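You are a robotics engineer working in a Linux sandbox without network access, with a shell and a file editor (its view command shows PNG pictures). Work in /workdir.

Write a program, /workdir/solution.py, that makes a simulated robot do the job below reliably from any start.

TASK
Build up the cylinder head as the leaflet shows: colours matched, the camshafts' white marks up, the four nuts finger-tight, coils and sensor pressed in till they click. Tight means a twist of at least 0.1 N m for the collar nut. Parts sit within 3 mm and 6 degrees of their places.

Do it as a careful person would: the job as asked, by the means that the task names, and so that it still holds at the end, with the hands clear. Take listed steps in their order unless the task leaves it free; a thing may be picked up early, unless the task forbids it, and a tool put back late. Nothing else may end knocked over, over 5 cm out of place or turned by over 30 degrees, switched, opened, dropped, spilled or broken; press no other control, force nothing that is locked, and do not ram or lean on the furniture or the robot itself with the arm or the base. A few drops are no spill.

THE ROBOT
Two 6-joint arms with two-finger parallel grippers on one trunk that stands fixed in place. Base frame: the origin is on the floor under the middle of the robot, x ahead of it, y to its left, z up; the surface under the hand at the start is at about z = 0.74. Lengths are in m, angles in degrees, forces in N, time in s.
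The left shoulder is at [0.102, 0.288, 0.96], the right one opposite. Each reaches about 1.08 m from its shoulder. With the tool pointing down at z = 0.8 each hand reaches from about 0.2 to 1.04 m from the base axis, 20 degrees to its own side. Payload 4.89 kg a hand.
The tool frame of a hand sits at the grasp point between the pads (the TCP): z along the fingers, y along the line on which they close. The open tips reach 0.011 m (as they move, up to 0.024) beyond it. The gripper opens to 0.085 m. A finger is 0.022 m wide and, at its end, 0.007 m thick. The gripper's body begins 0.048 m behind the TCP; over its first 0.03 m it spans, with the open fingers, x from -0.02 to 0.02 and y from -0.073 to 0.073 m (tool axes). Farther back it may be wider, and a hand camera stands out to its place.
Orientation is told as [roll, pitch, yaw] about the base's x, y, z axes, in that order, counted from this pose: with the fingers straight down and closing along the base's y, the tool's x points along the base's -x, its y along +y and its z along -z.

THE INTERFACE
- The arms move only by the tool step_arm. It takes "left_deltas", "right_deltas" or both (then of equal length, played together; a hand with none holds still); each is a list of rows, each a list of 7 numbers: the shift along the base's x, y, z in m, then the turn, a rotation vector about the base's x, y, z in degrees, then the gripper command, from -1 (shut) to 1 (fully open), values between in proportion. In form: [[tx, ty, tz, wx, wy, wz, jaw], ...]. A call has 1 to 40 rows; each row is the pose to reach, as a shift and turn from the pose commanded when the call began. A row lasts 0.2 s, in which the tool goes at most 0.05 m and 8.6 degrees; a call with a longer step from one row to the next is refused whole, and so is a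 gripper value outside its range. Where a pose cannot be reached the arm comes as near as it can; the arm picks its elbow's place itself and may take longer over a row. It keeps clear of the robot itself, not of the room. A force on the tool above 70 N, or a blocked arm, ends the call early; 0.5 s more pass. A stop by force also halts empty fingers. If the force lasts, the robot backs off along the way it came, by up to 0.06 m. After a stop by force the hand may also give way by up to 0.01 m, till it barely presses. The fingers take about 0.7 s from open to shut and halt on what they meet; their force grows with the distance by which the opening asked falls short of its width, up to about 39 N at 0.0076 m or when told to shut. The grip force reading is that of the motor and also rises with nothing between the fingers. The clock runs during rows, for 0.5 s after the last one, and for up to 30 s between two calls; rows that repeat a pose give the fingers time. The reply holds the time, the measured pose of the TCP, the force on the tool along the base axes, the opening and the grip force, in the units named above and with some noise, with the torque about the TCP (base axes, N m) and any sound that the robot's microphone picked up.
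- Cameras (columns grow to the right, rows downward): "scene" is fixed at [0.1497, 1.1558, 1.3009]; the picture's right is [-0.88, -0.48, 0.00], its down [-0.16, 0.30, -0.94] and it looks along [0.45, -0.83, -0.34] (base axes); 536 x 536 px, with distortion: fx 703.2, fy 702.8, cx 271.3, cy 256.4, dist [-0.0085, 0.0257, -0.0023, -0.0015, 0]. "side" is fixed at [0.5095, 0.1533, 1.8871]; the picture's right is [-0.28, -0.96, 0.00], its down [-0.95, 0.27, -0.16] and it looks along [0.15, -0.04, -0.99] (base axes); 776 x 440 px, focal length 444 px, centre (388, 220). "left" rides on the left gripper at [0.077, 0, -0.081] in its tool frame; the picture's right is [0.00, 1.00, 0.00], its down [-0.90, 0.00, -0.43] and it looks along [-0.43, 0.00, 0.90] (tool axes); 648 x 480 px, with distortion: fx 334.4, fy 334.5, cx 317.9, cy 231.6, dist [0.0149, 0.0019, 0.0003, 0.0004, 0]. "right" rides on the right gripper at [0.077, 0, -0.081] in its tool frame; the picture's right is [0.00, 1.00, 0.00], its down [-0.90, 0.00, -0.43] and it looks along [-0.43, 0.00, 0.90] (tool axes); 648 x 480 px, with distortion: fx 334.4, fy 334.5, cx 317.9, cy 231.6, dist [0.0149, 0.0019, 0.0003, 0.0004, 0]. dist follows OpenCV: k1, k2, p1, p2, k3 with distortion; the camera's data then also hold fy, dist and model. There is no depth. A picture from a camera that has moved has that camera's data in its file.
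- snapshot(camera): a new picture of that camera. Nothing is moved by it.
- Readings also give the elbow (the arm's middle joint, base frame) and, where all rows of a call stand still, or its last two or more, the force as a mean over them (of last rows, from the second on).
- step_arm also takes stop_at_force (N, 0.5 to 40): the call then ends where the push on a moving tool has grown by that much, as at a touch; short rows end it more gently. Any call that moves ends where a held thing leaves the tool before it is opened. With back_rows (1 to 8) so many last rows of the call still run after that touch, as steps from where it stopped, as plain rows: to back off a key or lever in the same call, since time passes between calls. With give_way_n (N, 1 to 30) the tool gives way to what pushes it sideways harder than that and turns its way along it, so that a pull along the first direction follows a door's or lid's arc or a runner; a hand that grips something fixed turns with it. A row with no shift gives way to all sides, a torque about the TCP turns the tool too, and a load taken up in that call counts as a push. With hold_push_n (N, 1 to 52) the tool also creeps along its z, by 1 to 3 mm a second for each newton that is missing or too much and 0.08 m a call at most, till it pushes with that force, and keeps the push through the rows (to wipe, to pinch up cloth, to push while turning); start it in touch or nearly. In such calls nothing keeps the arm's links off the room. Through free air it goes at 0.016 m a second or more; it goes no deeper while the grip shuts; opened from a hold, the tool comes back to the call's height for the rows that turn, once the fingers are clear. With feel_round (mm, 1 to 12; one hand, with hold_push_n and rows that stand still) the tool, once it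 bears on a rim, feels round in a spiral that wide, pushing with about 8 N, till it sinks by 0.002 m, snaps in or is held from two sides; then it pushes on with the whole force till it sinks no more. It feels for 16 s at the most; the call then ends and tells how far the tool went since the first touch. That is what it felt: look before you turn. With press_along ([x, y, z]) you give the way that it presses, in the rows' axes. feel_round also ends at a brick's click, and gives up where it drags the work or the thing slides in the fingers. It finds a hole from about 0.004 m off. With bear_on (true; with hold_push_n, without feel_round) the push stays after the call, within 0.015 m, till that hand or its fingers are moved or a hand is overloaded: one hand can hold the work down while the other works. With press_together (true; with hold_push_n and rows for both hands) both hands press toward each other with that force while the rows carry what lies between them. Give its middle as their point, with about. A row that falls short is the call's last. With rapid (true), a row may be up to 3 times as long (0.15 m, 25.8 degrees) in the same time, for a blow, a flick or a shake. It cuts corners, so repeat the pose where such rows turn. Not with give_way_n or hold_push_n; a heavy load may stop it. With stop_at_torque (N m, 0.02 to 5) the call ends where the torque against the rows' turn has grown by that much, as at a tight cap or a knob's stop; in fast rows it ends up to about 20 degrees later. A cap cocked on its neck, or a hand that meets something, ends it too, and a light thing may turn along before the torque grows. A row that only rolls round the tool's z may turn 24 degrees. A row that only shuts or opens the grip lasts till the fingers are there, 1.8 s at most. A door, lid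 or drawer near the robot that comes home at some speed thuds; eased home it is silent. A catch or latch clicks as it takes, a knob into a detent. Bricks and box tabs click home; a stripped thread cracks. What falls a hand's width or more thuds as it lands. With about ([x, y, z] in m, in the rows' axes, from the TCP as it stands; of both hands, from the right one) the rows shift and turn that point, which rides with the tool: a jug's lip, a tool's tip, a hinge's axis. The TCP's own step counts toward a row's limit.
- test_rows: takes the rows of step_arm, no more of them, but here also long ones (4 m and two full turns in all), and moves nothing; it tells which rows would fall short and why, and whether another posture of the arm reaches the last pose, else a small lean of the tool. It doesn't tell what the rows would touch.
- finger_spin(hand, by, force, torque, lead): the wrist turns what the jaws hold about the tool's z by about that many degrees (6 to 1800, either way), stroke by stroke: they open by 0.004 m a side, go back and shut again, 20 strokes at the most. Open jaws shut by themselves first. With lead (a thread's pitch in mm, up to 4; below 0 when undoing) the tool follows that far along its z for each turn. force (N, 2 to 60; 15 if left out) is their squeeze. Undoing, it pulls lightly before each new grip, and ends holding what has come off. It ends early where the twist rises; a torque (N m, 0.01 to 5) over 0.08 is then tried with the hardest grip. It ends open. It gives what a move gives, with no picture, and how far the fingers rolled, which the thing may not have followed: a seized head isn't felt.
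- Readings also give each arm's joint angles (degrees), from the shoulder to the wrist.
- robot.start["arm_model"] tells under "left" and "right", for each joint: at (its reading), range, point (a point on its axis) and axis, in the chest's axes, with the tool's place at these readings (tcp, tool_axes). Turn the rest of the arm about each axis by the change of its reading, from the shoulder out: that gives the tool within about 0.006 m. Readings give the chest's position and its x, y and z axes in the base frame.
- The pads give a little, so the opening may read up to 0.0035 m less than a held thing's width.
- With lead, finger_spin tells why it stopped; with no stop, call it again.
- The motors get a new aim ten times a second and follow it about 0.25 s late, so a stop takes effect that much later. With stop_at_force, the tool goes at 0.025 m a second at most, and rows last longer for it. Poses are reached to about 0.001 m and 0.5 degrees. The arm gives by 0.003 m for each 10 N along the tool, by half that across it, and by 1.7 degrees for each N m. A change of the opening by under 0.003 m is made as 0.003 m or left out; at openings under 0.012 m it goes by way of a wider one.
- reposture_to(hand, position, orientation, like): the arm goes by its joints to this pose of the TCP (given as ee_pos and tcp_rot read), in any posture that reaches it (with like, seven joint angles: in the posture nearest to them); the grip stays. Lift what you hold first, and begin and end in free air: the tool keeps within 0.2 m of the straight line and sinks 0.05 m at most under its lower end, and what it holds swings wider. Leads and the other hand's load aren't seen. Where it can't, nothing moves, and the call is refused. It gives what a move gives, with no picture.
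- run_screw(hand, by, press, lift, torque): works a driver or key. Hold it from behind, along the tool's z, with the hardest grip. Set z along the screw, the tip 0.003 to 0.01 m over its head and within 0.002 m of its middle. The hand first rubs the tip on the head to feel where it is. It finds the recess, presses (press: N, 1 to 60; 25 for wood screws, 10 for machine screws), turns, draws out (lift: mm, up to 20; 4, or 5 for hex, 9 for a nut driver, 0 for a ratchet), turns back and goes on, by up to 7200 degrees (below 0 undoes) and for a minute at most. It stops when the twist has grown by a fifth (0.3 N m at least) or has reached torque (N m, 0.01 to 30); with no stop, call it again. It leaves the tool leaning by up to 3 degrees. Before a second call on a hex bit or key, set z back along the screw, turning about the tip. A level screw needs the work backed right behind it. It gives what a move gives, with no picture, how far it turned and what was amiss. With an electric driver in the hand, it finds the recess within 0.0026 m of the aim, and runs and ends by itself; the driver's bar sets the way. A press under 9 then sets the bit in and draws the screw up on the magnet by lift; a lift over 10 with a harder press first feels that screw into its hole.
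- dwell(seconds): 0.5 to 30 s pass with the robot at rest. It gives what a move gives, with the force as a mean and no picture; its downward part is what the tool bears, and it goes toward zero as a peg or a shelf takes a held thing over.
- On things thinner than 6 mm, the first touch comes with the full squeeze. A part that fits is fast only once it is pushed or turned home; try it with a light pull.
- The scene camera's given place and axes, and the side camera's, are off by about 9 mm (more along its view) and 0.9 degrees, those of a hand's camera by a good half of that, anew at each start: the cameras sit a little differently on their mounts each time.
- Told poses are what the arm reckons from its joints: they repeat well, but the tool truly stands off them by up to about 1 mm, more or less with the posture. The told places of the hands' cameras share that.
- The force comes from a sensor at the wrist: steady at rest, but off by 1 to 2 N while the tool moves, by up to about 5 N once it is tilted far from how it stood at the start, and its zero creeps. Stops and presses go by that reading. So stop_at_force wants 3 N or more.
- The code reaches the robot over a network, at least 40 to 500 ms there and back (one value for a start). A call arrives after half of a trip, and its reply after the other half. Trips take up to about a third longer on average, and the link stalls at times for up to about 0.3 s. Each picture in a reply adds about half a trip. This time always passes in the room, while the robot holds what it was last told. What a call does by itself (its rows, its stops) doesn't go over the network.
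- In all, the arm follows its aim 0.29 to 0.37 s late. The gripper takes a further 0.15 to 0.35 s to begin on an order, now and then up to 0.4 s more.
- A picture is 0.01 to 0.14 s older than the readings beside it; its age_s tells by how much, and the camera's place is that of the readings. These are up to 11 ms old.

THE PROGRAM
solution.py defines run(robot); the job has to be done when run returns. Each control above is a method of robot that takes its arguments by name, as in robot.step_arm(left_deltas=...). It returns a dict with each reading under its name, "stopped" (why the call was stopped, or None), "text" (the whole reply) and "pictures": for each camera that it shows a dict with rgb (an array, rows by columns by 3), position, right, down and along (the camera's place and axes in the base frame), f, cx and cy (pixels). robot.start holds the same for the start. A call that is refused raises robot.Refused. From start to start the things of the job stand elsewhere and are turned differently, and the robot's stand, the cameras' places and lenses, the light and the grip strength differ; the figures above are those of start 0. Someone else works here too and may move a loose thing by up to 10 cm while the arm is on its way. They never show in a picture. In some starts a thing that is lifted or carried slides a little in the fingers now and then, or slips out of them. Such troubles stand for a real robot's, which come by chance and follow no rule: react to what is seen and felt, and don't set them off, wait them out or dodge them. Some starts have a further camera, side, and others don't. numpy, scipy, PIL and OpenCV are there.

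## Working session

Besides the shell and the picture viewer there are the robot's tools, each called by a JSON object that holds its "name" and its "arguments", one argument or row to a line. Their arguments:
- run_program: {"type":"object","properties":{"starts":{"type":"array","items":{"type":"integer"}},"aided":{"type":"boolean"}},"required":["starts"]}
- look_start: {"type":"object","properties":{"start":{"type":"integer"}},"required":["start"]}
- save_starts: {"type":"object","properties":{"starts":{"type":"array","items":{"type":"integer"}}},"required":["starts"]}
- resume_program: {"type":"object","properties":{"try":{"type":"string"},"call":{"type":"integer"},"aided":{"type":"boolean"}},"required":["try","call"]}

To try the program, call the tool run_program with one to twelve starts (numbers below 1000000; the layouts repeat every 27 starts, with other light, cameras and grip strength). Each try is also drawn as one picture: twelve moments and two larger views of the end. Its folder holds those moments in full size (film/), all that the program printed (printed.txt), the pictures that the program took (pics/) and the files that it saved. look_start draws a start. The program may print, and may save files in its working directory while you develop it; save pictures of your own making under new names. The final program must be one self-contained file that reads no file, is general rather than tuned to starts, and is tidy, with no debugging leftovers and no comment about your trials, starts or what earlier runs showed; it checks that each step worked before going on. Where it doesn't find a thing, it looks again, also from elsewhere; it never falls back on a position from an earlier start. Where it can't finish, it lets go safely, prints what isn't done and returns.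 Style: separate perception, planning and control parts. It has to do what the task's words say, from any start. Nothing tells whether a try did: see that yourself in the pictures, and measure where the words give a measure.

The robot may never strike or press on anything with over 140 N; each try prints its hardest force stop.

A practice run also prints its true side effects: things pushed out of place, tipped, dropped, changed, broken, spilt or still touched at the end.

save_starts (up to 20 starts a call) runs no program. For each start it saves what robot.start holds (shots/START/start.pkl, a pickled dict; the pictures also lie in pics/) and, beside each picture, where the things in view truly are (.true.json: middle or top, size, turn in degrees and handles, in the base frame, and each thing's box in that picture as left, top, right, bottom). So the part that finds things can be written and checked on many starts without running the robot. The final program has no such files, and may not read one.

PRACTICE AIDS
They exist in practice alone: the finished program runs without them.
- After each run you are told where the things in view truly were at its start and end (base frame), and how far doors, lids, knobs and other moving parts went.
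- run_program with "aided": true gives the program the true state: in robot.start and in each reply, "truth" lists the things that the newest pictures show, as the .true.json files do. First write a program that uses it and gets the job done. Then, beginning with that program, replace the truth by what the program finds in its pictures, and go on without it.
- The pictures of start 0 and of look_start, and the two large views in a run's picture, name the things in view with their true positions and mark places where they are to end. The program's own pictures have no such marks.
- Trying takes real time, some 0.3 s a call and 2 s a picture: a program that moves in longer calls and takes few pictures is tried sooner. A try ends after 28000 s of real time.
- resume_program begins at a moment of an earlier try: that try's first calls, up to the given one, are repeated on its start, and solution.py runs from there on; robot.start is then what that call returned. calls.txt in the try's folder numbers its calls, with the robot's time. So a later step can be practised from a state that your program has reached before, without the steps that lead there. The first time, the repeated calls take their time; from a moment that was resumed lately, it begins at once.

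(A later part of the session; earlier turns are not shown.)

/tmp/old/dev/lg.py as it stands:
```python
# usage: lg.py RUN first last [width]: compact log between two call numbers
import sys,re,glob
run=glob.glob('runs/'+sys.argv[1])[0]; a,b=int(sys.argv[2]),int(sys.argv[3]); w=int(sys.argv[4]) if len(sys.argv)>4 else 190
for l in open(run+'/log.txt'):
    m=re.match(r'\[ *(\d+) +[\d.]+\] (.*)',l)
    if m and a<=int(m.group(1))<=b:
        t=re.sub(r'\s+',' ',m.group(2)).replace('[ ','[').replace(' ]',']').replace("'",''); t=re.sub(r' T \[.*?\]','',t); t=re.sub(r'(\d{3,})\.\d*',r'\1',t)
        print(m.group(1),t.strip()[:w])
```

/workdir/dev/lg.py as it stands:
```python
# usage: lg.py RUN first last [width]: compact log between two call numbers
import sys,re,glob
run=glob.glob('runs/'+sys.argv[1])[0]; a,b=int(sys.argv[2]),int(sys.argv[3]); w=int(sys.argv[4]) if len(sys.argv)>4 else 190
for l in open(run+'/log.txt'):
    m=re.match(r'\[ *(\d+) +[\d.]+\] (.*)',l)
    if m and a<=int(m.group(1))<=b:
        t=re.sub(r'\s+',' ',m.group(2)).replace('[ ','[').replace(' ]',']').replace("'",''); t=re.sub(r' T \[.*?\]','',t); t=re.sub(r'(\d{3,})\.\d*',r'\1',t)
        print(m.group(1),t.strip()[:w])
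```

{"name": "run_program", "arguments": {
  "starts": [204,161,213,214,215,216,217,218,219,220,221,222]
}}

```text
start 204: the program ran to its end; ended at 1778 s after 504 calls; force stops 0; side effects: none; picture: runs/026_start204/film.png
truly, at the start (base frame, m): red-dot tappet middle [0.645, 0.299, 0.752], turned 101.0 degrees; red-dot tappet middle [0.705, 0.147, 0.752], turned -136.0 degrees; red-dot tappet middle [0.616, 0.15, 0.752], turned -60.0 degrees; red-dot tappet middle [0.695, -0.033, 0.752], turned -172.0 degrees; red-band camshaft middle [0.745, 0.308, 0.759], turned 81.0 degrees; blue-dot tappet middle [0.66, 0.223, 0.752], turned -90.0 degrees; blue-dot tappet middle [0.639, 0.367, 0.752], turned 144.0 degrees; blue-dot tappet middle [1.005, 0.338, 0.752], turned 11.0 degrees; blue-dot tappet middle [0.681, 0.088, 0.752], turned 147.0 degrees; blue-band camshaft middle [0.926, 0.292, 0.771], turned -90.0 degrees; bearing bridge middle [0.951, 0.005, 0.75], turned -16.0 degrees; bearing bridge middle [0.663, -0.178, 0.75], turned 13.0 degrees; collar nut middle [0.72, -0.092, 0.747], turned 45.0 degrees; collar nut middle [0.632, -0.013, 0.747], turned 131.0 degrees; collar nut middle [0.737, -0.333, 0.747], turned 121.0 degrees; collar nut middle [0.862, -0.304, 0.747], turned -9.0 degrees
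truly, at the end (base frame, m): red-dot tappet middle [0.779, -0.003, 0.803], turned 40.0 degrees; red-dot tappet middle [0.779, -0.037, 0.803], turned 125.0 degrees; red-dot tappet middle [0.779, 0.053, 0.803], turned -110.0 degrees; red-dot tappet middle [0.779, 0.087, 0.803], turned 112.0 degrees; red-band camshaft middle [0.779, 0.017, 0.829], turned -90.0 degrees; blue-dot tappet middle [0.851, -0.037, 0.803], turned -43.0 degrees; blue-dot tappet middle [0.851, -0.003, 0.803], turned 70.0 degrees; blue-dot tappet middle [0.851, 0.053, 0.803], turned -52.0 degrees; blue-dot tappet middle [0.851, 0.087, 0.803], turned 73.0 degrees; blue-band camshaft middle [0.851, 0.017, 0.829], turned -90.0 degrees; bearing bridge middle [0.816, -0.066, 0.839], turned 90.0 degrees; bearing bridge middle [0.816, 0.115, 0.839], turned 90.0 degrees; collar nut middle [0.875, 0.115, 0.856], turned 156.0 degrees; collar nut middle [0.755, 0.115, 0.856], turned 132.0 degrees; collar nut middle [0.755, -0.065, 0.856], turned 162.0 degrees; collar nut middle [0.875, -0.065, 0.856], turned -11.0 degrees
The cylinder head is built up.

start 161: the program ran to its end; ended at 2132 s after 612 calls; force stops 0; side effects: none; picture: runs/026_start161/film.png
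truly, at the start (base frame, m): red-dot tappet middle [0.503, 0.147, 0.752], turned -74.0 degrees; red-dot tappet middle [0.646, 0.148, 0.752], turned -150.0 degrees; red-dot tappet middle [0.489, 0.203, 0.752], turned 82.0 degrees; red-dot tappet middle [0.488, 0.004, 0.752], turned -44.0 degrees; red-band camshaft middle [0.746, 0.24, 0.771], turned -94.0 degrees; blue-dot tappet middle [0.573, 0.265, 0.752], turned 75.0 degrees; blue-dot tappet middle [0.804, 0.056, 0.752], turned -129.0 degrees; blue-dot tappet middle [0.515, 0.335, 0.752], turned -72.0 degrees; blue-dot tappet middle [0.613, 0.348, 0.752], turned 50.0 degrees; blue-band camshaft middle [0.818, 0.235, 0.771], turned -94.0 degrees; bearing bridge middle [0.803, -0.132, 0.75], turned 177.0 degrees; bearing bridge middle [0.554, -0.008, 0.75], turned -16.0 degrees; collar nut middle [0.849, 0.001, 0.747], turned -18.0 degrees; collar nut middle [0.789, -0.444, 0.747], turned 178.0 degrees; collar nut middle [0.854, -0.421, 0.747], turned 33.0 degrees; collar nut middle [0.501, -0.273, 0.747], turned -36.0 degrees
truly, at the end (base frame, m): red-dot tappet middle [0.629, 0.003, 0.803], turned -113.0 degrees; red-dot tappet middle [0.629, 0.037, 0.803], turned -93.0 degrees; red-dot tappet middle [0.629, -0.053, 0.803], turned 104.0 degrees; red-dot tappet middle [0.629, -0.087, 0.803], turned 25.0 degrees; red-band camshaft middle [0.629, -0.033, 0.829], turned -90.0 degrees; blue-dot tappet middle [0.701, -0.087, 0.803], turned 126.0 degrees; blue-dot tappet middle [0.701, 0.037, 0.803], turned -64.0 degrees; blue-dot tappet middle [0.701, -0.053, 0.803], turned -58.0 degrees; blue-dot tappet middle [0.701, 0.003, 0.803], turned 53.0 degrees; blue-band camshaft middle [0.701, -0.033, 0.829],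 turned -90.0 degrees; bearing bridge middle [0.665, 0.066, 0.839], turned 90.0 degrees; bearing bridge middle [0.666, -0.115, 0.839], turned -90.0 degrees; collar nut middle [0.725, 0.065, 0.856], turned -11.0 degrees; collar nut middle [0.725, -0.115, 0.856], turned -175.0 degrees; collar nut middle [0.605, -0.115, 0.856], turned -123.0 degrees; collar nut middle [0.605, 0.065, 0.856], turned -19.0 degrees
The cylinder head is built up.

start 213: the program ran to its end; ended at 1660 s after 521 calls; force stops 0; side effects: none; picture: runs/026_start213/film.png
truly, at the start (base frame, m): red-dot tappet middle [0.591, 0.109, 0.752], turned 178.0 degrees; red-dot tappet middle [0.561, 0.257, 0.752], turned -144.0 degrees; red-dot tappet middle [0.608, -0.27, 0.752], turned 178.0 degrees; red-dot tappet middle [0.538, 0.021, 0.752], turned 39.0 degrees; red-band camshaft middle [0.751, 0.15, 0.771], turned -91.0 degrees; blue-dot tappet middle [0.566, -0.089, 0.752], turned -39.0 degrees; blue-dot tappet middle [0.655, 0.059, 0.752], turned -72.0 degrees; blue-dot tappet middle [0.531, -0.038, 0.752], turned -176.0 degrees; blue-dot tappet middle [0.555, -0.261, 0.752], turned -89.0 degrees; blue-band camshaft middle [0.899, 0.071, 0.759], turned -87.0 degrees; bearing bridge middle [0.844, -0.344, 0.75], turned -70.0 degrees; bearing bridge middle [0.854, -0.137, 0.75], turned -175.0 degrees; collar nut middle [0.533, -0.448, 0.747], turned -56.0 degrees; collar nut middle [0.618, -0.484, 0.747], turned -126.0 degrees; collar nut middle [0.741, -0.34, 0.747], turned 154.0 degrees; collar nut middle [0.655, -0.292, 0.747], turned -93.0 degrees
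truly, at the end (base frame, m): red-dot tappet middle [0.679, -0.097, 0.803], turned -163.0 degrees; red-dot tappet middle [0.679, -0.153, 0.803], turned -128.0 degrees; red-dot tappet middle [0.679, -0.063, 0.803], turned -105.0 degrees; red-dot tappet middle [0.679, -0.187, 0.803], turned 116.0 degrees; red-band camshaft middle [0.679, -0.133, 0.829], turned -90.0 degrees; blue-dot tappet middle [0.751, -0.063, 0.803], turned 35.0 degrees; blue-dot tappet middle [0.751, -0.187, 0.803], turned -10.0 degrees; blue-dot tappet middle [0.751, -0.097, 0.803], turned -145.0 degrees; blue-dot tappet middle [0.751, -0.153, 0.803], turned -25.0 degrees; blue-band camshaft middle [0.751, -0.133, 0.829], turned -90.0 degrees; bearing bridge middle [0.716, -0.215, 0.839], turned -90.0 degrees; bearing bridge middle [0.716, -0.035, 0.839], turned 90.0 degrees; collar nut middle [0.775, -0.215, 0.856], turned -23.0 degrees; collar nut middle [0.655, -0.215, 0.856], turned -112.0 degrees; collar nut middle [0.655, -0.035, 0.856], turned 149.0 degrees; collar nut middle [0.775, -0.035, 0.856], turned -24.0 degrees
The cylinder head is built up.

start 214: the program ran to its end; ended at 1907 s after 584 calls; force stops 0; side effects: none; picture: runs/026_start214/film.png
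truly, at the start (base frame, m): red-dot tappet middle [0.611, 0.01, 0.752], turned -36.0 degrees; red-dot tappet middle [0.656, 0.06, 0.752], turned 140.0 degrees; red-dot tappet middle [0.707, -0.034, 0.752], turned -9.0 degrees; red-dot tappet middle [0.996, 0.019, 0.752], turned 13.0 degrees; red-band camshaft middle [1.006, 0.194, 0.759], turned 84.0 degrees; blue-dot tappet middle [0.729, 0.316, 0.752], turned 109.0 degrees; blue-dot tappet middle [0.663, 0.157, 0.752], turned 100.0 degrees; blue-dot tappet middle [0.617, 0.291, 0.752], turned 151.0 degrees; blue-dot tappet middle [0.615, -0.138, 0.752], turned 37.0 degrees; blue-band camshaft middle [0.805, 0.39, 0.758], turned 172.0 degrees; bearing bridge middle [0.865, -0.205, 0.75], turned -90.0 degrees; bearing bridge middle [0.737, -0.24, 0.75], turned 2.0 degrees; collar nut middle [0.655, -0.42, 0.747], turned -153.0 degrees; collar nut middle [0.667, -0.17, 0.747], turned -80.0 degrees; collar nut middle [0.604, -0.217, 0.747], turned 136.0 degrees; collar nut middle [0.963, -0.261, 0.747], turned -162.0 degrees
truly, at the end (base frame, m): red-dot tappet middle [0.779, 0.003, 0.803], turned -69.0 degrees; red-dot tappet middle [0.779, -0.087, 0.803], turned 66.0 degrees; red-dot tappet middle [0.779, 0.037, 0.803], turned -94.0 degrees; red-dot tappet middle [0.779, -0.053, 0.803], turned 0.0 degrees; red-band camshaft middle [0.779, -0.033, 0.829], turned -90.0 degrees; blue-dot tappet middle [0.851, 0.003, 0.803], turned 41.0 degrees; blue-dot tappet middle [0.851, -0.087, 0.803], turned 162.0 degrees; blue-dot tappet middle [0.851, -0.053, 0.803], turned 162.0 degrees; blue-dot tappet middle [0.851, 0.037, 0.803], turned -19.0 degrees; blue-band camshaft middle [0.851, -0.033, 0.829], turned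 -90.0 degrees; bearing bridge middle [0.815, 0.065, 0.839], turned -90.0 degrees; bearing bridge middle [0.815, -0.115, 0.839], turned -90.0 degrees; collar nut middle [0.755, -0.115, 0.856], turned -154.0 degrees; collar nut middle [0.875, 0.065, 0.856], turned -56.0 degrees; collar nut middle [0.875, -0.115, 0.856], turned 156.0 degrees; collar nut middle [0.755, 0.065, 0.856], turned -137.0 degrees
The cylinder head is built up.

start 215: the program ran to its end; ended at 1672 s after 498 calls; force stops 0; side effects: none; picture: runs/026_start215/film.png
truly, at the start (base frame, m): red-dot tappet middle [0.503, 0.147, 0.752], turned -74.0 degrees; red-dot tappet middle [0.646, 0.148, 0.752], turned -150.0 degrees; red-dot tappet middle [0.489, 0.203, 0.752], turned 82.0 degrees; red-dot tappet middle [0.488, 0.004, 0.752], turned -44.0 degrees; red-band camshaft middle [0.746, 0.24, 0.771], turned -94.0 degrees; blue-dot tappet middle [0.573, 0.265, 0.752], turned 75.0 degrees; blue-dot tappet middle [0.804, 0.056, 0.752], turned -129.0 degrees; blue-dot tappet middle [0.515, 0.335, 0.752], turned -72.0 degrees; blue-dot tappet middle [0.613, 0.348, 0.752], turned 50.0 degrees; blue-band camshaft middle [0.818, 0.235, 0.771], turned -94.0 degrees; bearing bridge middle [0.803, -0.132, 0.75], turned 177.0 degrees; bearing bridge middle [0.554, -0.008, 0.75], turned -16.0 degrees; collar nut middle [0.849, 0.001, 0.747], turned -18.0 degrees; collar nut middle [0.789, -0.444, 0.747], turned 178.0 degrees; collar nut middle [0.854, -0.421, 0.747], turned 33.0 degrees; collar nut middle [0.501, -0.273, 0.747], turned -36.0 degrees
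truly, at the end (base frame, m): red-dot tappet middle [0.629, 0.003, 0.803], turned -61.0 degrees; red-dot tappet middle [0.629, 0.037, 0.803], turned -101.0 degrees; red-dot tappet middle [0.629, -0.053, 0.803], turned 97.0 degrees; red-dot tappet middle [0.629, -0.087, 0.803], turned 14.0 degrees; red-band camshaft middle [0.629, -0.034, 0.829], turned -90.0 degrees; blue-dot tappet middle [0.701, -0.087, 0.803], turned 119.0 degrees; blue-dot tappet middle [0.701, 0.037, 0.803], turned -71.0 degrees; blue-dot tappet middle [0.701, -0.053, 0.803], turned -69.0 degrees; blue-dot tappet middle [0.701, 0.003, 0.803], turned 62.0 degrees; blue-band camshaft middle [0.701, -0.033, 0.829], turned -90.0 degrees; bearing bridge middle [0.666, 0.065, 0.839], turned 90.0 degrees; bearing bridge middle [0.666, -0.115, 0.839], turned -90.0 degrees; collar nut middle [0.725, 0.065, 0.856], turned -10.0 degrees; collar nut middle [0.725, -0.115, 0.856], turned -174.0 degrees; collar nut middle [0.605, -0.115, 0.856], turned 27.0 degrees; collar nut middle [0.605, 0.065, 0.856], turned -20.0 degrees
The cylinder head is built up.

start 216: the program ran to its end; ended at 1703 s after 478 calls; force stops 0; side effects: none; picture: runs/026_start216/film.png
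truly, at the start (base frame, m): red-dot tappet middle [0.651, 0.185, 0.752], turned 75.0 degrees; red-dot tappet middle [0.661, 0.016, 0.752], turned 11.0 degrees; red-dot tappet middle [0.622, 0.405, 0.752], turned 56.0 degrees; red-dot tappet middle [0.704, 0.218, 0.752], turned -57.0 degrees; red-band camshaft middle [0.783, 0.305, 0.771], turned -89.0 degrees; blue-dot tappet middle [0.682, 0.331, 0.752], turned 171.0 degrees; blue-dot tappet middle [0.593, 0.116, 0.752], turned -51.0 degrees; blue-dot tappet middle [0.635, -0.077, 0.752], turned -2.0 degrees; blue-dot tappet middle [0.626, 0.353, 0.752], turned -116.0 degrees; blue-band camshaft middle [0.855, 0.306, 0.771], turned -89.0 degrees; bearing bridge middle [0.79, -0.2, 0.75], turned -98.0 degrees; bearing bridge middle [1.009, -0.29, 0.75], turned 139.0 degrees; collar nut middle [0.636, -0.193, 0.747], turned -139.0 degrees; collar nut middle [0.925, 0.041, 0.747], turned -25.0 degrees; collar nut middle [0.932, -0.07, 0.747], turned -103.0 degrees; collar nut middle [0.87, -0.365, 0.747], turned -38.0 degrees
truly, at the end (base frame, m): red-dot tappet middle [0.729, -0.037, 0.803], turned 123.0 degrees; red-dot tappet middle [0.729, 0.087, 0.803], turned 102.0 degrees; red-dot tappet middle [0.729, -0.003, 0.803], turned -26.0 degrees; red-dot tappet middle [0.729, 0.053, 0.803], turned -110.0 degrees; red-band camshaft middle [0.729, 0.017, 0.829], turned -90.0 degrees; blue-dot tappet middle [0.801, 0.053, 0.803], turned 105.0 degrees; blue-dot tappet middle [0.801, -0.037, 0.803], turned 10.0 degrees; blue-dot tappet middle [0.801, 0.087, 0.803], turned 65.0 degrees; blue-dot tappet middle [0.801, -0.003, 0.803], turned 173.0 degrees; blue-band camshaft middle [0.801, 0.016, 0.829], turned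 -90.0 degrees; bearing bridge middle [0.765, 0.115, 0.839], turned -90.0 degrees; bearing bridge middle [0.766, -0.065, 0.839], turned 90.0 degrees; collar nut middle [0.825, -0.065, 0.856], turned -145.0 degrees; collar nut middle [0.825, 0.115, 0.856], turned -54.0 degrees; collar nut middle [0.705, 0.115, 0.856], turned -138.0 degrees; collar nut middle [0.705, -0.065, 0.856], turned -18.0 degrees
The cylinder head is built up.

start 217: the program ran to its end; ended at 1749 s after 516 calls; force stops 0; side effects: none; picture: runs/026_start217/film.png
truly, at the start (base frame, m): red-dot tappet middle [0.542, 0.276, 0.752], turned -25.0 degrees; red-dot tappet middle [0.61, 0.11, 0.752], turned -70.0 degrees; red-dot tappet middle [0.584, 0.052, 0.752], turned -17.0 degrees; red-dot tappet middle [0.536, -0.08, 0.752], turned -82.0 degrees; red-band camshaft middle [0.857, 0.05, 0.759], turned -83.0 degrees; blue-dot tappet middle [0.649, 0.198, 0.752], turned 85.0 degrees; blue-dot tappet middle [0.547, 0.175, 0.752], turned 150.0 degrees; blue-dot tappet middle [0.585, -0.014, 0.752], turned -172.0 degrees; blue-dot tappet middle [0.521, 0.022, 0.752], turned -6.0 degrees; blue-band camshaft middle [0.789, 0.338, 0.764], turned 3.0 degrees; bearing bridge middle [0.795, -0.195, 0.75], turned 125.0 degrees; bearing bridge middle [0.59, -0.277, 0.75], turned -5.0 degrees; collar nut middle [0.665, -0.137, 0.747], turned 38.0 degrees; collar nut middle [0.642, -0.372, 0.747], turned 47.0 degrees; collar nut middle [0.881, -0.095, 0.747], turned 162.0 degrees; collar nut middle [0.686, -0.178, 0.747], turned -119.0 degrees
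truly, at the end (base frame, m): red-dot tappet middle [0.679, -0.003, 0.803], turned -87.0 degrees; red-dot tappet middle [0.679, -0.037, 0.803], turned -157.0 degrees; red-dot tappet middle [0.679, 0.087, 0.803], turned -73.0 degrees; red-dot tappet middle [0.679, 0.053, 0.803], turned -99.0 degrees; red-band camshaft middle [0.679, 0.017, 0.829], turned -90.0 degrees; blue-dot tappet middle [0.751, -0.037, 0.803], turned 13.0 degrees; blue-dot tappet middle [0.751, -0.003, 0.803], turned 110.0 degrees; blue-dot tappet middle [0.751, 0.087, 0.803], turned 129.0 degrees; blue-dot tappet middle [0.751, 0.053, 0.803], turned -39.0 degrees; blue-band camshaft middle [0.751, 0.017, 0.829], turned -90.0 degrees; bearing bridge middle [0.715, 0.115, 0.839], turned 90.0 degrees; bearing bridge middle [0.715, -0.065, 0.839], turned 90.0 degrees; collar nut middle [0.775, 0.115, 0.856], turned 65.0 degrees; collar nut middle [0.655, -0.065, 0.856], turned 28.0 degrees; collar nut middle [0.655, 0.115, 0.856], turned 108.0 degrees; collar nut middle [0.775, -0.065, 0.856], turned 170.0 degrees
The cylinder head is built up.

start 218: the program ran to its end; ended at 2267 s after 652 calls; force stops 0; side effects: none; picture: runs/026_start218/film.png
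truly, at the start (base frame, m): red-dot tappet middle [0.591, 0.15, 0.752], turned -64.0 degrees; red-dot tappet middle [0.605, 0.372, 0.752], turned 95.0 degrees; red-dot tappet middle [0.581, 0.063, 0.752], turned -126.0 degrees; red-dot tappet middle [0.598, 0.286, 0.752], turned 43.0 degrees; red-band camshaft middle [0.809, 0.263, 0.771], turned -89.0 degrees; blue-dot tappet middle [0.688, 0.268, 0.752], turned -22.0 degrees; blue-dot tappet middle [1.057, 0.239, 0.752], turned 59.0 degrees; blue-dot tappet middle [0.651, 0.041, 0.752], turned 5.0 degrees; blue-dot tappet middle [0.701, 0.129, 0.752], turned 38.0 degrees; blue-band camshaft middle [0.881, 0.263, 0.771], turned -89.0 degrees; bearing bridge middle [0.929, -0.185, 0.75], turned 165.0 degrees; bearing bridge middle [0.613, -0.091, 0.75], turned 128.0 degrees; collar nut middle [0.775, -0.24, 0.747], turned -31.0 degrees; collar nut middle [0.842, -0.237, 0.747], turned -179.0 degrees; collar nut middle [0.742, -0.429, 0.747], turned -39.0 degrees; collar nut middle [0.686, -0.479, 0.747], turned 129.0 degrees
truly, at the end (base frame, m): red-dot tappet middle [0.729, -0.087, 0.803], turned 170.0 degrees; red-dot tappet middle [0.729, -0.053, 0.803], turned 19.0 degrees; red-dot tappet middle [0.729, 0.037, 0.803], turned 157.0 degrees; red-dot tappet middle [0.729, 0.003, 0.803], turned -18.0 degrees; red-band camshaft middle [0.729, -0.034, 0.829], turned -90.0 degrees; blue-dot tappet middle [0.801, 0.003, 0.803], turned -68.0 degrees; blue-dot tappet middle [0.801, -0.053, 0.803], turned 10.0 degrees; blue-dot tappet middle [0.801, 0.037, 0.803], turned -75.0 degrees; blue-dot tappet middle [0.801, -0.087, 0.803], turned -9.0 degrees; blue-band camshaft middle [0.801, -0.033, 0.829], turned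 -90.0 degrees; bearing bridge middle [0.766, -0.115, 0.839], turned 90.0 degrees; bearing bridge middle [0.766, 0.065, 0.839], turned 90.0 degrees; collar nut middle [0.705, -0.115, 0.856], turned 161.0 degrees; collar nut middle [0.825, 0.065, 0.856], turned 170.0 degrees; collar nut middle [0.705, 0.065, 0.856], turned -168.0 degrees; collar nut middle [0.825, -0.115, 0.856], turned 156.0 degrees
The cylinder head is built up.

start 219: the program ran to its end; ended at 1782 s after 589 calls; force stops 0; side effects: none; picture: runs/026_start219/film.png
truly, at the start (base frame, m): red-dot tappet middle [0.639, 0.031, 0.752], turned -12.0 degrees; red-dot tappet middle [0.639, -0.167, 0.752], turned 157.0 degrees; red-dot tappet middle [0.65, 0.213, 0.752], turned 119.0 degrees; red-dot tappet middle [0.643, 0.09, 0.752], turned 91.0 degrees; red-band camshaft middle [0.79, 0.134, 0.771], turned -102.0 degrees; blue-dot tappet middle [0.683, 0.16, 0.752], turned -89.0 degrees; blue-dot tappet middle [0.962, 0.182, 0.752], turned -160.0 degrees; blue-dot tappet middle [0.594, 0.082, 0.752], turned -22.0 degrees; blue-dot tappet middle [0.58, -0.081, 0.752], turned 50.0 degrees; blue-band camshaft middle [0.86, 0.119, 0.771], turned -102.0 degrees; bearing bridge middle [0.938, -0.138, 0.75], turned 176.0 degrees; bearing bridge middle [0.849, -0.289, 0.75], turned 90.0 degrees; collar nut middle [0.65, -0.115, 0.747], turned 100.0 degrees; collar nut middle [0.65, -0.498, 0.747], turned -64.0 degrees; collar nut middle [0.589, -0.483, 0.747], turned -38.0 degrees; collar nut middle [0.671, -0.3, 0.747], turned 122.0 degrees
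truly, at the end (base frame, m): red-dot tappet middle [0.729, -0.187, 0.803], turned 49.0 degrees; red-dot tappet middle [0.729, -0.063, 0.803], turned -134.0 degrees; red-dot tappet middle [0.729, -0.153, 0.803], turned 142.0 degrees; red-dot tappet middle [0.729, -0.097, 0.803], turned 123.0 degrees; red-band camshaft middle [0.729, -0.133, 0.829], turned -90.0 degrees; blue-dot tappet middle [0.801, -0.097, 0.803], turned -60.0 degrees; blue-dot tappet middle [0.801, -0.153, 0.803], turned 145.0 degrees; blue-dot tappet middle [0.801, -0.187, 0.803], turned 36.0 degrees; blue-dot tappet middle [0.801, -0.063, 0.803], turned 123.0 degrees; blue-band camshaft middle [0.801, -0.133, 0.829], turned -90.0 degrees; bearing bridge middle [0.766, -0.035, 0.839], turned 90.0 degrees; bearing bridge middle [0.765, -0.216, 0.839], turned 90.0 degrees; collar nut middle [0.825, -0.035, 0.856], turned 111.0 degrees; collar nut middle [0.825, -0.215, 0.856], turned -31.0 degrees; collar nut middle [0.705, -0.215, 0.856], turned -62.0 degrees; collar nut middle [0.705, -0.035, 0.856], turned 119.0 degrees
The cylinder head is built up.

start 220: the program ran to its end; ended at 2073 s after 584 calls; force stops 0; side effects: none; picture: runs/026_start220/film.png
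truly, at the start (base frame, m): red-dot tappet middle [0.76, 0.087, 0.752], turned -107.0 degrees; red-dot tappet middle [0.662, 0.041, 0.752], turned -46.0 degrees; red-dot tappet middle [0.796, -0.237, 0.752], turned 75.0 degrees; red-dot tappet middle [0.922, -0.017, 0.752], turned 170.0 degrees; red-band camshaft middle [0.851, 0.18, 0.771], turned -96.0 degrees; blue-dot tappet middle [0.75, 0.183, 0.752], turned -132.0 degrees; blue-dot tappet middle [1.032, 0.171, 0.752], turned 66.0 degrees; blue-dot tappet middle [0.658, 0.22, 0.752], turned 25.0 degrees; blue-dot tappet middle [0.651, 0.147, 0.752], turned -104.0 degrees; blue-band camshaft middle [0.923, 0.172, 0.771], turned -96.0 degrees; bearing bridge middle [0.902, -0.235, 0.75], turned 172.0 degrees; bearing bridge middle [1.018, -0.219, 0.75], turned 151.0 degrees; collar nut middle [0.634, -0.174, 0.747], turned -14.0 degrees; collar nut middle [0.627, -0.063, 0.747], turned -93.0 degrees; collar nut middle [0.777, -0.46, 0.747], turned 29.0 degrees; collar nut middle [0.719, -0.492, 0.747], turned -115.0 degrees
truly, at the end (base frame, m): red-dot tappet middle [0.779, -0.137, 0.803], turned -71.0 degrees; red-dot tappet middle [0.779, -0.047, 0.803], turned -12.0 degrees; red-dot tappet middle [0.779, -0.013, 0.803], turned 120.0 degrees; red-dot tappet middle [0.779, -0.103, 0.803], turned -157.0 degrees; red-band camshaft middle [0.779, -0.082, 0.829], turned -90.0 degrees; blue-dot tappet middle [0.851, -0.013, 0.803], turned 139.0 degrees; blue-dot tappet middle [0.851, -0.103, 0.803], turned 151.0 degrees; blue-dot tappet middle [0.851, -0.047, 0.803], turned 39.0 degrees; blue-dot tappet middle [0.851, -0.137, 0.803], turned -46.0 degrees; blue-band camshaft middle [0.851, -0.083, 0.829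], turned -90.0 degrees; bearing bridge middle [0.816, 0.015, 0.839], turned 90.0 degrees; bearing bridge middle [0.815, -0.165, 0.839], turned 89.0 degrees; collar nut middle [0.755, 0.015, 0.856], turned -20.0 degrees; collar nut middle [0.875, 0.015, 0.856], turned -85.0 degrees; collar nut middle [0.875, -0.165, 0.856], turned -65.0 degrees; collar nut middle [0.755, -0.165, 0.856], turned -97.0 degrees
The cylinder head is built up.

start 221: the program ran to its end; ended at 1695 s after 480 calls; force stops 0; side effects: none; picture: runs/026_start221/film.png
truly, at the start (base frame, m): red-dot tappet middle [0.531, 0.283, 0.752], turned -36.0 degrees; red-dot tappet middle [0.545, 0.071, 0.752], turned 105.0 degrees; red-dot tappet middle [0.535, 0.134, 0.752], turned 128.0 degrees; red-dot tappet middle [0.894, 0.047, 0.752], turned 60.0 degrees; red-band camshaft middle [0.747, 0.232, 0.771], turned -95.0 degrees; blue-dot tappet middle [0.964, 0.143, 0.752], turned 55.0 degrees; blue-dot tappet middle [0.515, 0.01, 0.752], turned -111.0 degrees; blue-dot tappet middle [0.588, 0.27, 0.752], turned 179.0 degrees; blue-dot tappet middle [0.618, 0.139, 0.752], turned 61.0 degrees; blue-band camshaft middle [0.818, 0.225, 0.771], turned -95.0 degrees; bearing bridge middle [0.665, -0.43, 0.75], turned 88.0 degrees; bearing bridge middle [0.575, -0.085, 0.75], turned 136.0 degrees; collar nut middle [0.567, -0.173, 0.747], turned -107.0 degrees; collar nut middle [0.615, -0.309, 0.747], turned 158.0 degrees; collar nut middle [0.768, -0.215, 0.747], turned 72.0 degrees; collar nut middle [0.97, -0.368, 0.747], turned 33.0 degrees
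truly, at the end (base frame, m): red-dot tappet middle [0.679, -0.053, 0.803], turned -27.0 degrees; red-dot tappet middle [0.679, -0.087, 0.803], turned 160.0 degrees; red-dot tappet middle [0.679, 0.003, 0.803], turned 150.0 degrees; red-dot tappet middle [0.679, 0.037, 0.803], turned -17.0 degrees; red-band camshaft middle [0.679, -0.033, 0.829], turned -90.0 degrees; blue-dot tappet middle [0.751, 0.003, 0.803], turned 5.0 degrees; blue-dot tappet middle [0.751, -0.087, 0.803], turned -54.0 degrees; blue-dot tappet middle [0.751, -0.053, 0.803], turned -162.0 degrees; blue-dot tappet middle [0.751, 0.037, 0.803], turned 103.0 degrees; blue-band camshaft middle [0.751, -0.034, 0.829], turned -90.0 degrees; bearing bridge middle [0.715, -0.115, 0.839], turned 90.0 degrees; bearing bridge middle [0.715, 0.065, 0.839], turned 90.0 degrees; collar nut middle [0.655, 0.065, 0.856], turned -123.0 degrees; collar nut middle [0.775, -0.115, 0.856], turned 171.0 degrees; collar nut middle [0.775, 0.065, 0.856], turned 81.0 degrees; collar nut middle [0.655, -0.115, 0.856], turned 28.0 degrees
The cylinder head is built up.

start 222: the program ran to its end; ended at 1625 s after 453 calls; force stops 0; side effects: none; picture: runs/026_start222/film.png
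truly, at the start (base frame, m): red-dot tappet middle [0.584, 0.158, 0.752], turned 138.0 degrees; red-dot tappet middle [0.575, 0.084, 0.752], turned -138.0 degrees; red-dot tappet middle [0.503, 0.187, 0.752], turned -126.0 degrees; red-dot tappet middle [0.868, -0.01, 0.752], turned 93.0 degrees; red-band camshaft middle [0.821, 0.237, 0.771], turned -91.0 degrees; blue-dot tappet middle [0.682, 0.159, 0.752], turned 23.0 degrees; blue-dot tappet middle [0.579, -0.011, 0.752], turned -150.0 degrees; blue-dot tappet middle [0.657, 0.29, 0.752], turned 37.0 degrees; blue-dot tappet middle [0.577, 0.271, 0.752], turned 21.0 degrees; blue-band camshaft middle [0.892, 0.236, 0.771], turned -91.0 degrees; bearing bridge middle [0.635, -0.2, 0.75], turned -103.0 degrees; bearing bridge middle [0.883, -0.152, 0.75], turned -23.0 degrees; collar nut middle [0.581, -0.442, 0.747], turned -88.0 degrees; collar nut middle [0.723, -0.256, 0.747], turned 172.0 degrees; collar nut middle [0.573, -0.13, 0.747], turned -88.0 degrees; collar nut middle [0.608, -0.09, 0.747], turned -35.0 degrees
truly, at the end (base frame, m): red-dot tappet middle [0.679, 0.003, 0.803], turned 163.0 degrees; red-dot tappet middle [0.679, -0.087, 0.803], turned -81.0 degrees; red-dot tappet middle [0.679, -0.053, 0.803], turned -98.0 degrees; red-dot tappet middle [0.679, 0.037, 0.803], turned 158.0 degrees; red-band camshaft middle [0.679, -0.033, 0.829], turned -90.0 degrees; blue-dot tappet middle [0.751, -0.087, 0.803], turned 72.0 degrees; blue-dot tappet middle [0.751, 0.037, 0.803], turned -81.0 degrees; blue-dot tappet middle [0.751, 0.003, 0.803], turned -31.0 degrees; blue-dot tappet middle [0.751, -0.053, 0.803], turned 37.0 degrees; blue-band camshaft middle [0.751, -0.033, 0.829],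 turned -90.0 degrees; bearing bridge middle [0.715, 0.066, 0.839], turned -90.0 degrees; bearing bridge middle [0.715, -0.115, 0.839], turned -90.0 degrees; collar nut middle [0.655, -0.115, 0.856], turned -93.0 degrees; collar nut middle [0.775, -0.115, 0.856], turned 154.0 degrees; collar nut middle [0.655, 0.065, 0.856], turned -80.0 degrees; collar nut middle [0.775, 0.065, 0.856], turned -12.0 degrees
The cylinder head is built up.
```

```bash
cd /workdir && python3 dev/sum.py 026 | cut -c1-260 | head -80 && wc -l src/*.py
```

```text
===== 026_start161 layout 26

 #red tappet 3: <172> SLIP <185> FOUND red tappet [537 77 752] [-0.01 0.01 1.] 0.8 stage 0
 #red camshaft: <257> SLID [0.49 -0.16 2.87 0.03 1.15 -0.01] <267> TRUE UP 5.081704871668813 stroke 5.1 opening 0.0234 leans [24. 18]
 #nut 2: <372> FOUND nut [501 -272 746] [0. 0. 1.] 0.88 stage 0
 #sensor: <440> SLIP <452> FOUND sensor [549 -297 751] [-1. 0.01 0.01] 0.77 stage 0
 #coil 2: <547> SLIP <574> FOUND coil [669 -171 791] [-0. -0. 1.] 0.69 stage 1 <612> real time 2152 cpu 182
===== 026_start204 layout 15

 #coil 2: <504> real time 1811 cpu 107
===== 026_start213 layout 24

 #red tappet 2: <148> FOUND red tappet [552 -32. 751] [0. 0.01 1.] 0.85 stage 0
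 #coil 2: <521> real time 1775 cpu 88
===== 026_start214 layout 25

 #red tappet 4: <177> SLID [-0.01 0.72 -0.41 0.39 0.2 0.1]
 #nut 3: <384> FOUND nut [604 -216 747] [0. 0.01 1.] 0.92 stage 0 <400> FELT ROUND [-0.14 -0.34 7.12] [0.2 -0.1 1.4] True
 #coil 2: <584> real time 1965 cpu 153
===== 026_start215 layout 26

 #nut 2: <306> FOUND nut [501 -272 747] [-0.01 0.01 1.] 0.87 stage 0
 #coil 2: <498> real time 1747 cpu 111
===== 026_start216 layout 0

 #nut 1: <316> spun 1973 twist 2299
 #coil 2: <478> real time 1718 cpu 77
===== 026_start217 layout 1

 #nut 4: <365> FELT ROUND [0.07 -0.6 7.28] [0.7 1.5 0.2] True
 #coil 2: <516> real time 1824 cpu 123
===== 026_start218 layout 2

 #blue tappet 3: <99> FOUND blue tappet [651 234 752] [0.01 -0. 1.] 0.79 stage 0
 #red tappet 2: <176> SLIP <188> FOUND red tappet [580 147 752] [-0. 0. 1.] 0.91 stage 0
 #nut 1: <332> SLIP <364> FOUND nut [882 -92 747] [0.98 -0.02 -0.22] 0.6 stage 1
 #nut 4: <445> SHOVE nut [882 -92 747] [24 -41 0.] right 0.0 15 <465> FOUND nut [895 -120 746] [-0.97 0.03 0.22] 0.69 stage 0 <487> FOUND nut [896 -120 747] [0.98 -0.01 -0.2] 0.67 stage 0 <501> SLID [-0.5 0.03 1.64 -0.21 6.85 0.01] <519> FOUND nut [649 191 747
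 #coil 2: <652> real time 2242 cpu 205
===== 026_start219 layout 3

 #red camshaft: <294> TRUE UP 4.590790357036804 stroke 4.6 opening 0.0234 leans [24. 19]
 #coil 2: <541> SLIP <553> FOUND coil [761 -313 752] [-1. -0.01 0.05] 0.7 stage 0 <589> real time 1863 cpu 127
===== 026_start220 layout 4
 <77> found {'red camshaft': 0} head [814 -75 806] [array([-0.13, -0.07, 0.5]), array([0.13, 0.07, -0.5])]
 #blue tappet 4: <160> MISSED True 0.0439 0.028 <173> FOUND blue tappet [703 175 762] [0. -0.01 1.] 0.73 stage 0 <181> MISSED True 0.0439 0.028 <194> FOUND blue tappet [704 175 762] [-0.01 -0. 1.] 0.81 stage 0
 #red tappet 2: <244> FOUND red tappet [735 68 752] [-0.01 0. 1.] 0.82 stage 0
 #red tappet 4: <286> MISSED False 0.0 0.025 <302> FOUND red tappet [924 -29. 752] [0.01 0.01 1.] 0.87 stage 0
 #coil 2: <584> real time 1999 cpu 133
===== 026_start221 layout 5

 #bridge 2: <271> FELT ROUND [0.46 -0.62 -0.49] [0. -0.5 -0.4] True
 #nut 2: <313> FELT ROUND [0.04 0.69 8.38] [-0.2 -1. -0.4] True
 #coil 2: <480> real time 1691 cpu 75
===== 026_start222 layout 6

 #nut 4: <348> FELT ROUND [-0.15 -0.88 8.79] [-0.2 0.8 -0.6] True
 #coil 2: <453> real time 1684 cpu 70
   116 src/10_geometry.py
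   133 src/15_solids.py
    91 src/17_outlines.py
    73 src/20_things.py
   150 src/22_parts.py
    36 src/24_seats.py
   179 src/30_vision.py
    41 src/32_tints.py
    82 src/34_head.py
   257 src/36_finding.py
   116 src/37_fallen.py
   212 src/38_scene.py
    60 src/50_kinematics.py
   166 src/52_collision.py
    79 src/53_carrying.py
    39 src/54_views.py
   398 src/56_grasps.py
   149 src/60_arm.py
   213 src/70_lookout.py
   409 src/80_job.py
  2999 total
```

```bash
cd /workdir && python3 dev/lg.py 026_start220 140 215 200 | head -70; cat final.sh build.sh
```

```text
140 . l 1 [699 176 794] [0. -24.9 -15.2] F [3.6 -1.9 10.9] w 27.6 51.1
141 . l 12 {stop_at_force: 3.5} [699 176 794] [0. -24.6 -15.1] F [1.6 -0.9 2.1] w 27.6 50.6 stopped in row 4 (left hand): the force on the tool changed by as much as was asked; the commanded pose now lies
142 . l 1 [698 176 794] [0. -24.6 -15.2] F [1.3 0.1 2.4] w 33.1 0.0
143 . l 4 [698 176 839] [-0.1 -24.6 -15.1] F [-0.5 0.5 0.6] w 33.1 0.0
144 . l 19 [327 688 1179] [0.1 -0.3 45.1] F [-0.5 0.1 0.3] w 33.1 0.0
145 . r 1 [328 -688 1179] [-0.2 0.3 -44.8] F [0.1 -0.6 -0.8] w 85.2 0.0
146 . r 28 [701 211 849] [-14.1 -0.9 40.3] F [-0.2 0.5 -1.] w 85.2 0.1
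147 . look right 46
147 track blue tappet 1 0.9 62 [-1.93 0.75 -0.01 -0.04 -0.09 3.55]
147 inspected blue tappet [703 175 762] [-0. -0. 1.]
148 . r 27 [328 -688 1179] [-0.2 0.1 -45.] F [0.5 -0.5 -1.] w 85.2 0.0
149 . l 1 [327 688 1179] [0.2 -0.3 45.] F [-0.4 0.3 0.1] w 85.2 0.1
150 . l 21 [843 198 1049] [0.1 0.1 -19.8] F [-0.9 1.1 1.1] w 85.2 0.1
151 . look left 47
152 . l 16 [816 96.3 1030] [-3.7 -13.6 60.6] F [-0.1 0.8 0.9] w 85.2 0.0
153 . look left 48
153 TROUBLE a cradle was not where it had been
154 . l 21 [327 688 1180] [-0.1 -0.1 44.9] F [-0.5 0.9 -0.2] w 85.2 0.0
155 . r 28 [715 196 853] [-0.3 -0.1 40.] F [-0.6 -0.9 -0.6] w 85.2 0.1
156 . look right 49
156 track blue tappet 1 0.9 62 [0.22 0.09 -0. -0.03 -0.01 3.57]
156 inspected blue tappet [703 175 762] [-0. -0. 1.]
156 == blue tappet 4 right cost 0.4 final True lean 0 0 to [0. 0. 1.]
157 . r 1 [715 196 853] [-0.3 -0.1 40.] F [-0.5 -0.6 -0.5] w 43.9 0.1
158 . r 4 [703 175 820] [0. 0.2 37.2] F [0.3 -0.3 -0.1] w 43.9 0.0
159 . look right 50
159 track blue tappet 1 0.84 62 [-0. -0.34 0. 0.01 -0.08 0.6]
159 track blue tappet 2 0.85 124 [0.12 0.29 -0.29 -0.08 -0.11 0.92]
159 last look [0.16 -0.06 -0.29]
160 . r 7 {stop_at_force: 5} [704 175 806] [0.1 0.3 38.7] F [0.2 -1.2 0.1] w 43.9 0.0 stopped in row 5 (right hand): the force on the tool changed by as much as was asked; the commanded pose now lies on t
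160 MISSED True 0.0439 0.028
161 . r 1 [704 175 806] [0. 0.3 38.7] F [0.1 -1.2 -0.3] w 46.8 0.1
162 . r 4 [704 175 852] [0. 0.2 38.7] F [0.6 -0.9 -0.3] w 46.8 0.1
163 . r 26 [328 -688 1179] [-0.3 -0.2 -45.] F [0.2 -0.6 -0.7] w 46.8 0.0
164 . l 20 [727 145 926] [6.3 12.5 -19.1] F [-1. 1.2 0.9] w 85.2 0.1
165 . look left 51
166 . l 8 [670 204 925] [-1. -14.1 -40.2] F [-0.1 0.4 0.5] w 85.2 0.0
167 . look left 52
168 . l 13 [730 207 925] [-8.2 -11.5 -99.1] F [-1.8 0.7 1.1] w 85.2 0.0
169 . look left 53
169 CANDIDATE blue tappet [703 175 763] [-0. -0.02 1.] 0.89
170 . l 7 [727 124 840] [-23.3 15.8 -103] F [-0.8 0.8 0.3] w 85.2 0.0
171 . look left 54
172 . l 17 [691 134 848] [25.9 -11.5 -22.7] F [1.4 0.4 0.4] w 85.2 0.1
173 . look left 55
173 track blue tappet 2 0.71 124 [0.06 0.29 -0.89 0.9 -0.15 0.58]
173 FOUND blue tappet [703 175 762] [0. -0.01 1.] 0.73 stage 0
173 TROUBLE a blue tappet was not where it had been
174 . l 20 [328 688 1180] [-0.1 -0.1 44.9] F [-0.5 0.7 0.4] w 85.2 0.0
175 . r 1 [329 -688 1179] [-0.4 -0.3 -45.] F [0.2 -0.2 0.] w 84.7 0.0
176 . r 28 [726 184 853] [0. 0.1 0.] F [0.2 -1.3 -0.4] w 84.7 0.0
177 . look right 56
177 track blue tappet 1 0.89 62 [-0.22 0.06 -0. 0.03 -0.01 1.5]
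177 inspected blue tappet [703 175 762] [0. -0.01 1.]
177 == blue tappet 4 right cost 1.1 final True lean 1 0 to [0. 0. 1.]
178 . r 1 [726 183 853] [0.1 0.1 0.] F [0. -1.2 -0.5] w 43.9 0.0
179 . r 4 [703 175 820] [-0.4 -0.7 -6.1] F [0.5 -1.1 -0.4] w 43.9 0.1
180 . look right 57
180 track blue tappet 1 0.75 62 [0.09 0.06 0.02 0.16 -0.05 2.43]
180 track blue tappet 2 0.79 124 [-0.01 -0.02 0.02 0.04 -0.05 -0.22]
180 last look [0.11 0.08 0.04]
181 . r 7 {stop_at_force: 5} [704 176 805] [-0.4 -0.6 -3.8] F [0. -1.5 1.3] w 43.9 0.1 stopped in row 6 (right hand): the force on the tool changed by as much as was asked; the commanded pose now lies on 
181 MISSED True 0.0439 0.028
182 . r 1 [703 176 805] [-0.4 -0.7 -3.8] F [-0.2 -0.6 0.] w 46.8 0.0
183 . r 4 [703 175 849] [-0.4 -0.6 -3.8] F [0.2 -0.8 -0.5] w 46.8 0.1
184 . r 26 [328 -688 1179] [0. 0.1 -44.8] F [0.4 -0.9 -0.7] w 46.8 0.1
185 . l 20 [728 145 927] [5.9 12.7 -19.2] F [0.1 1.1 0.1] w 85.2 0.1
186 . look left 58
187 . l 8 [670 205 926] [-1.5 -14. -39.8] F [-0.2 0.4 0.3] w 85.2 0.2
188 . look left 59
#!/bin/bash
# builds the final, self-contained solution.py
cd /workdir; cat src/*.py | grep -v '#dev$' | python3 -c "
import sys,re
s=sys.stdin.read().rstrip()+'\n'
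open('solution.py','w').write(s)
import ast; ast.parse(s); assert 'log(' not in s.replace('np.log(','') and '_tb' not in s
"
wc -l solution.py
#!/bin/bash
# usage: build.sh [STOP seat] [RESUME state file] [extra file]
cd /workdir; cat src/*.py $3 dev/harness.py > solution.py
echo "_STOP = '$1'; _RESUME = '$2'; _SPINS = '$SPINS'; _DROPS = '$DROPS'; _CAP = '$CAP'; _ROLL = '$ROLL'; _ONLY = '$ONLY'" >> solution.py
python3 -c "import ast;ast.parse(open('solution.py').read())"
[ -n "$2" ] && python3 -c "import pickle;print('call',pickle.load(open('$2','rb'))['call'])"; true
```

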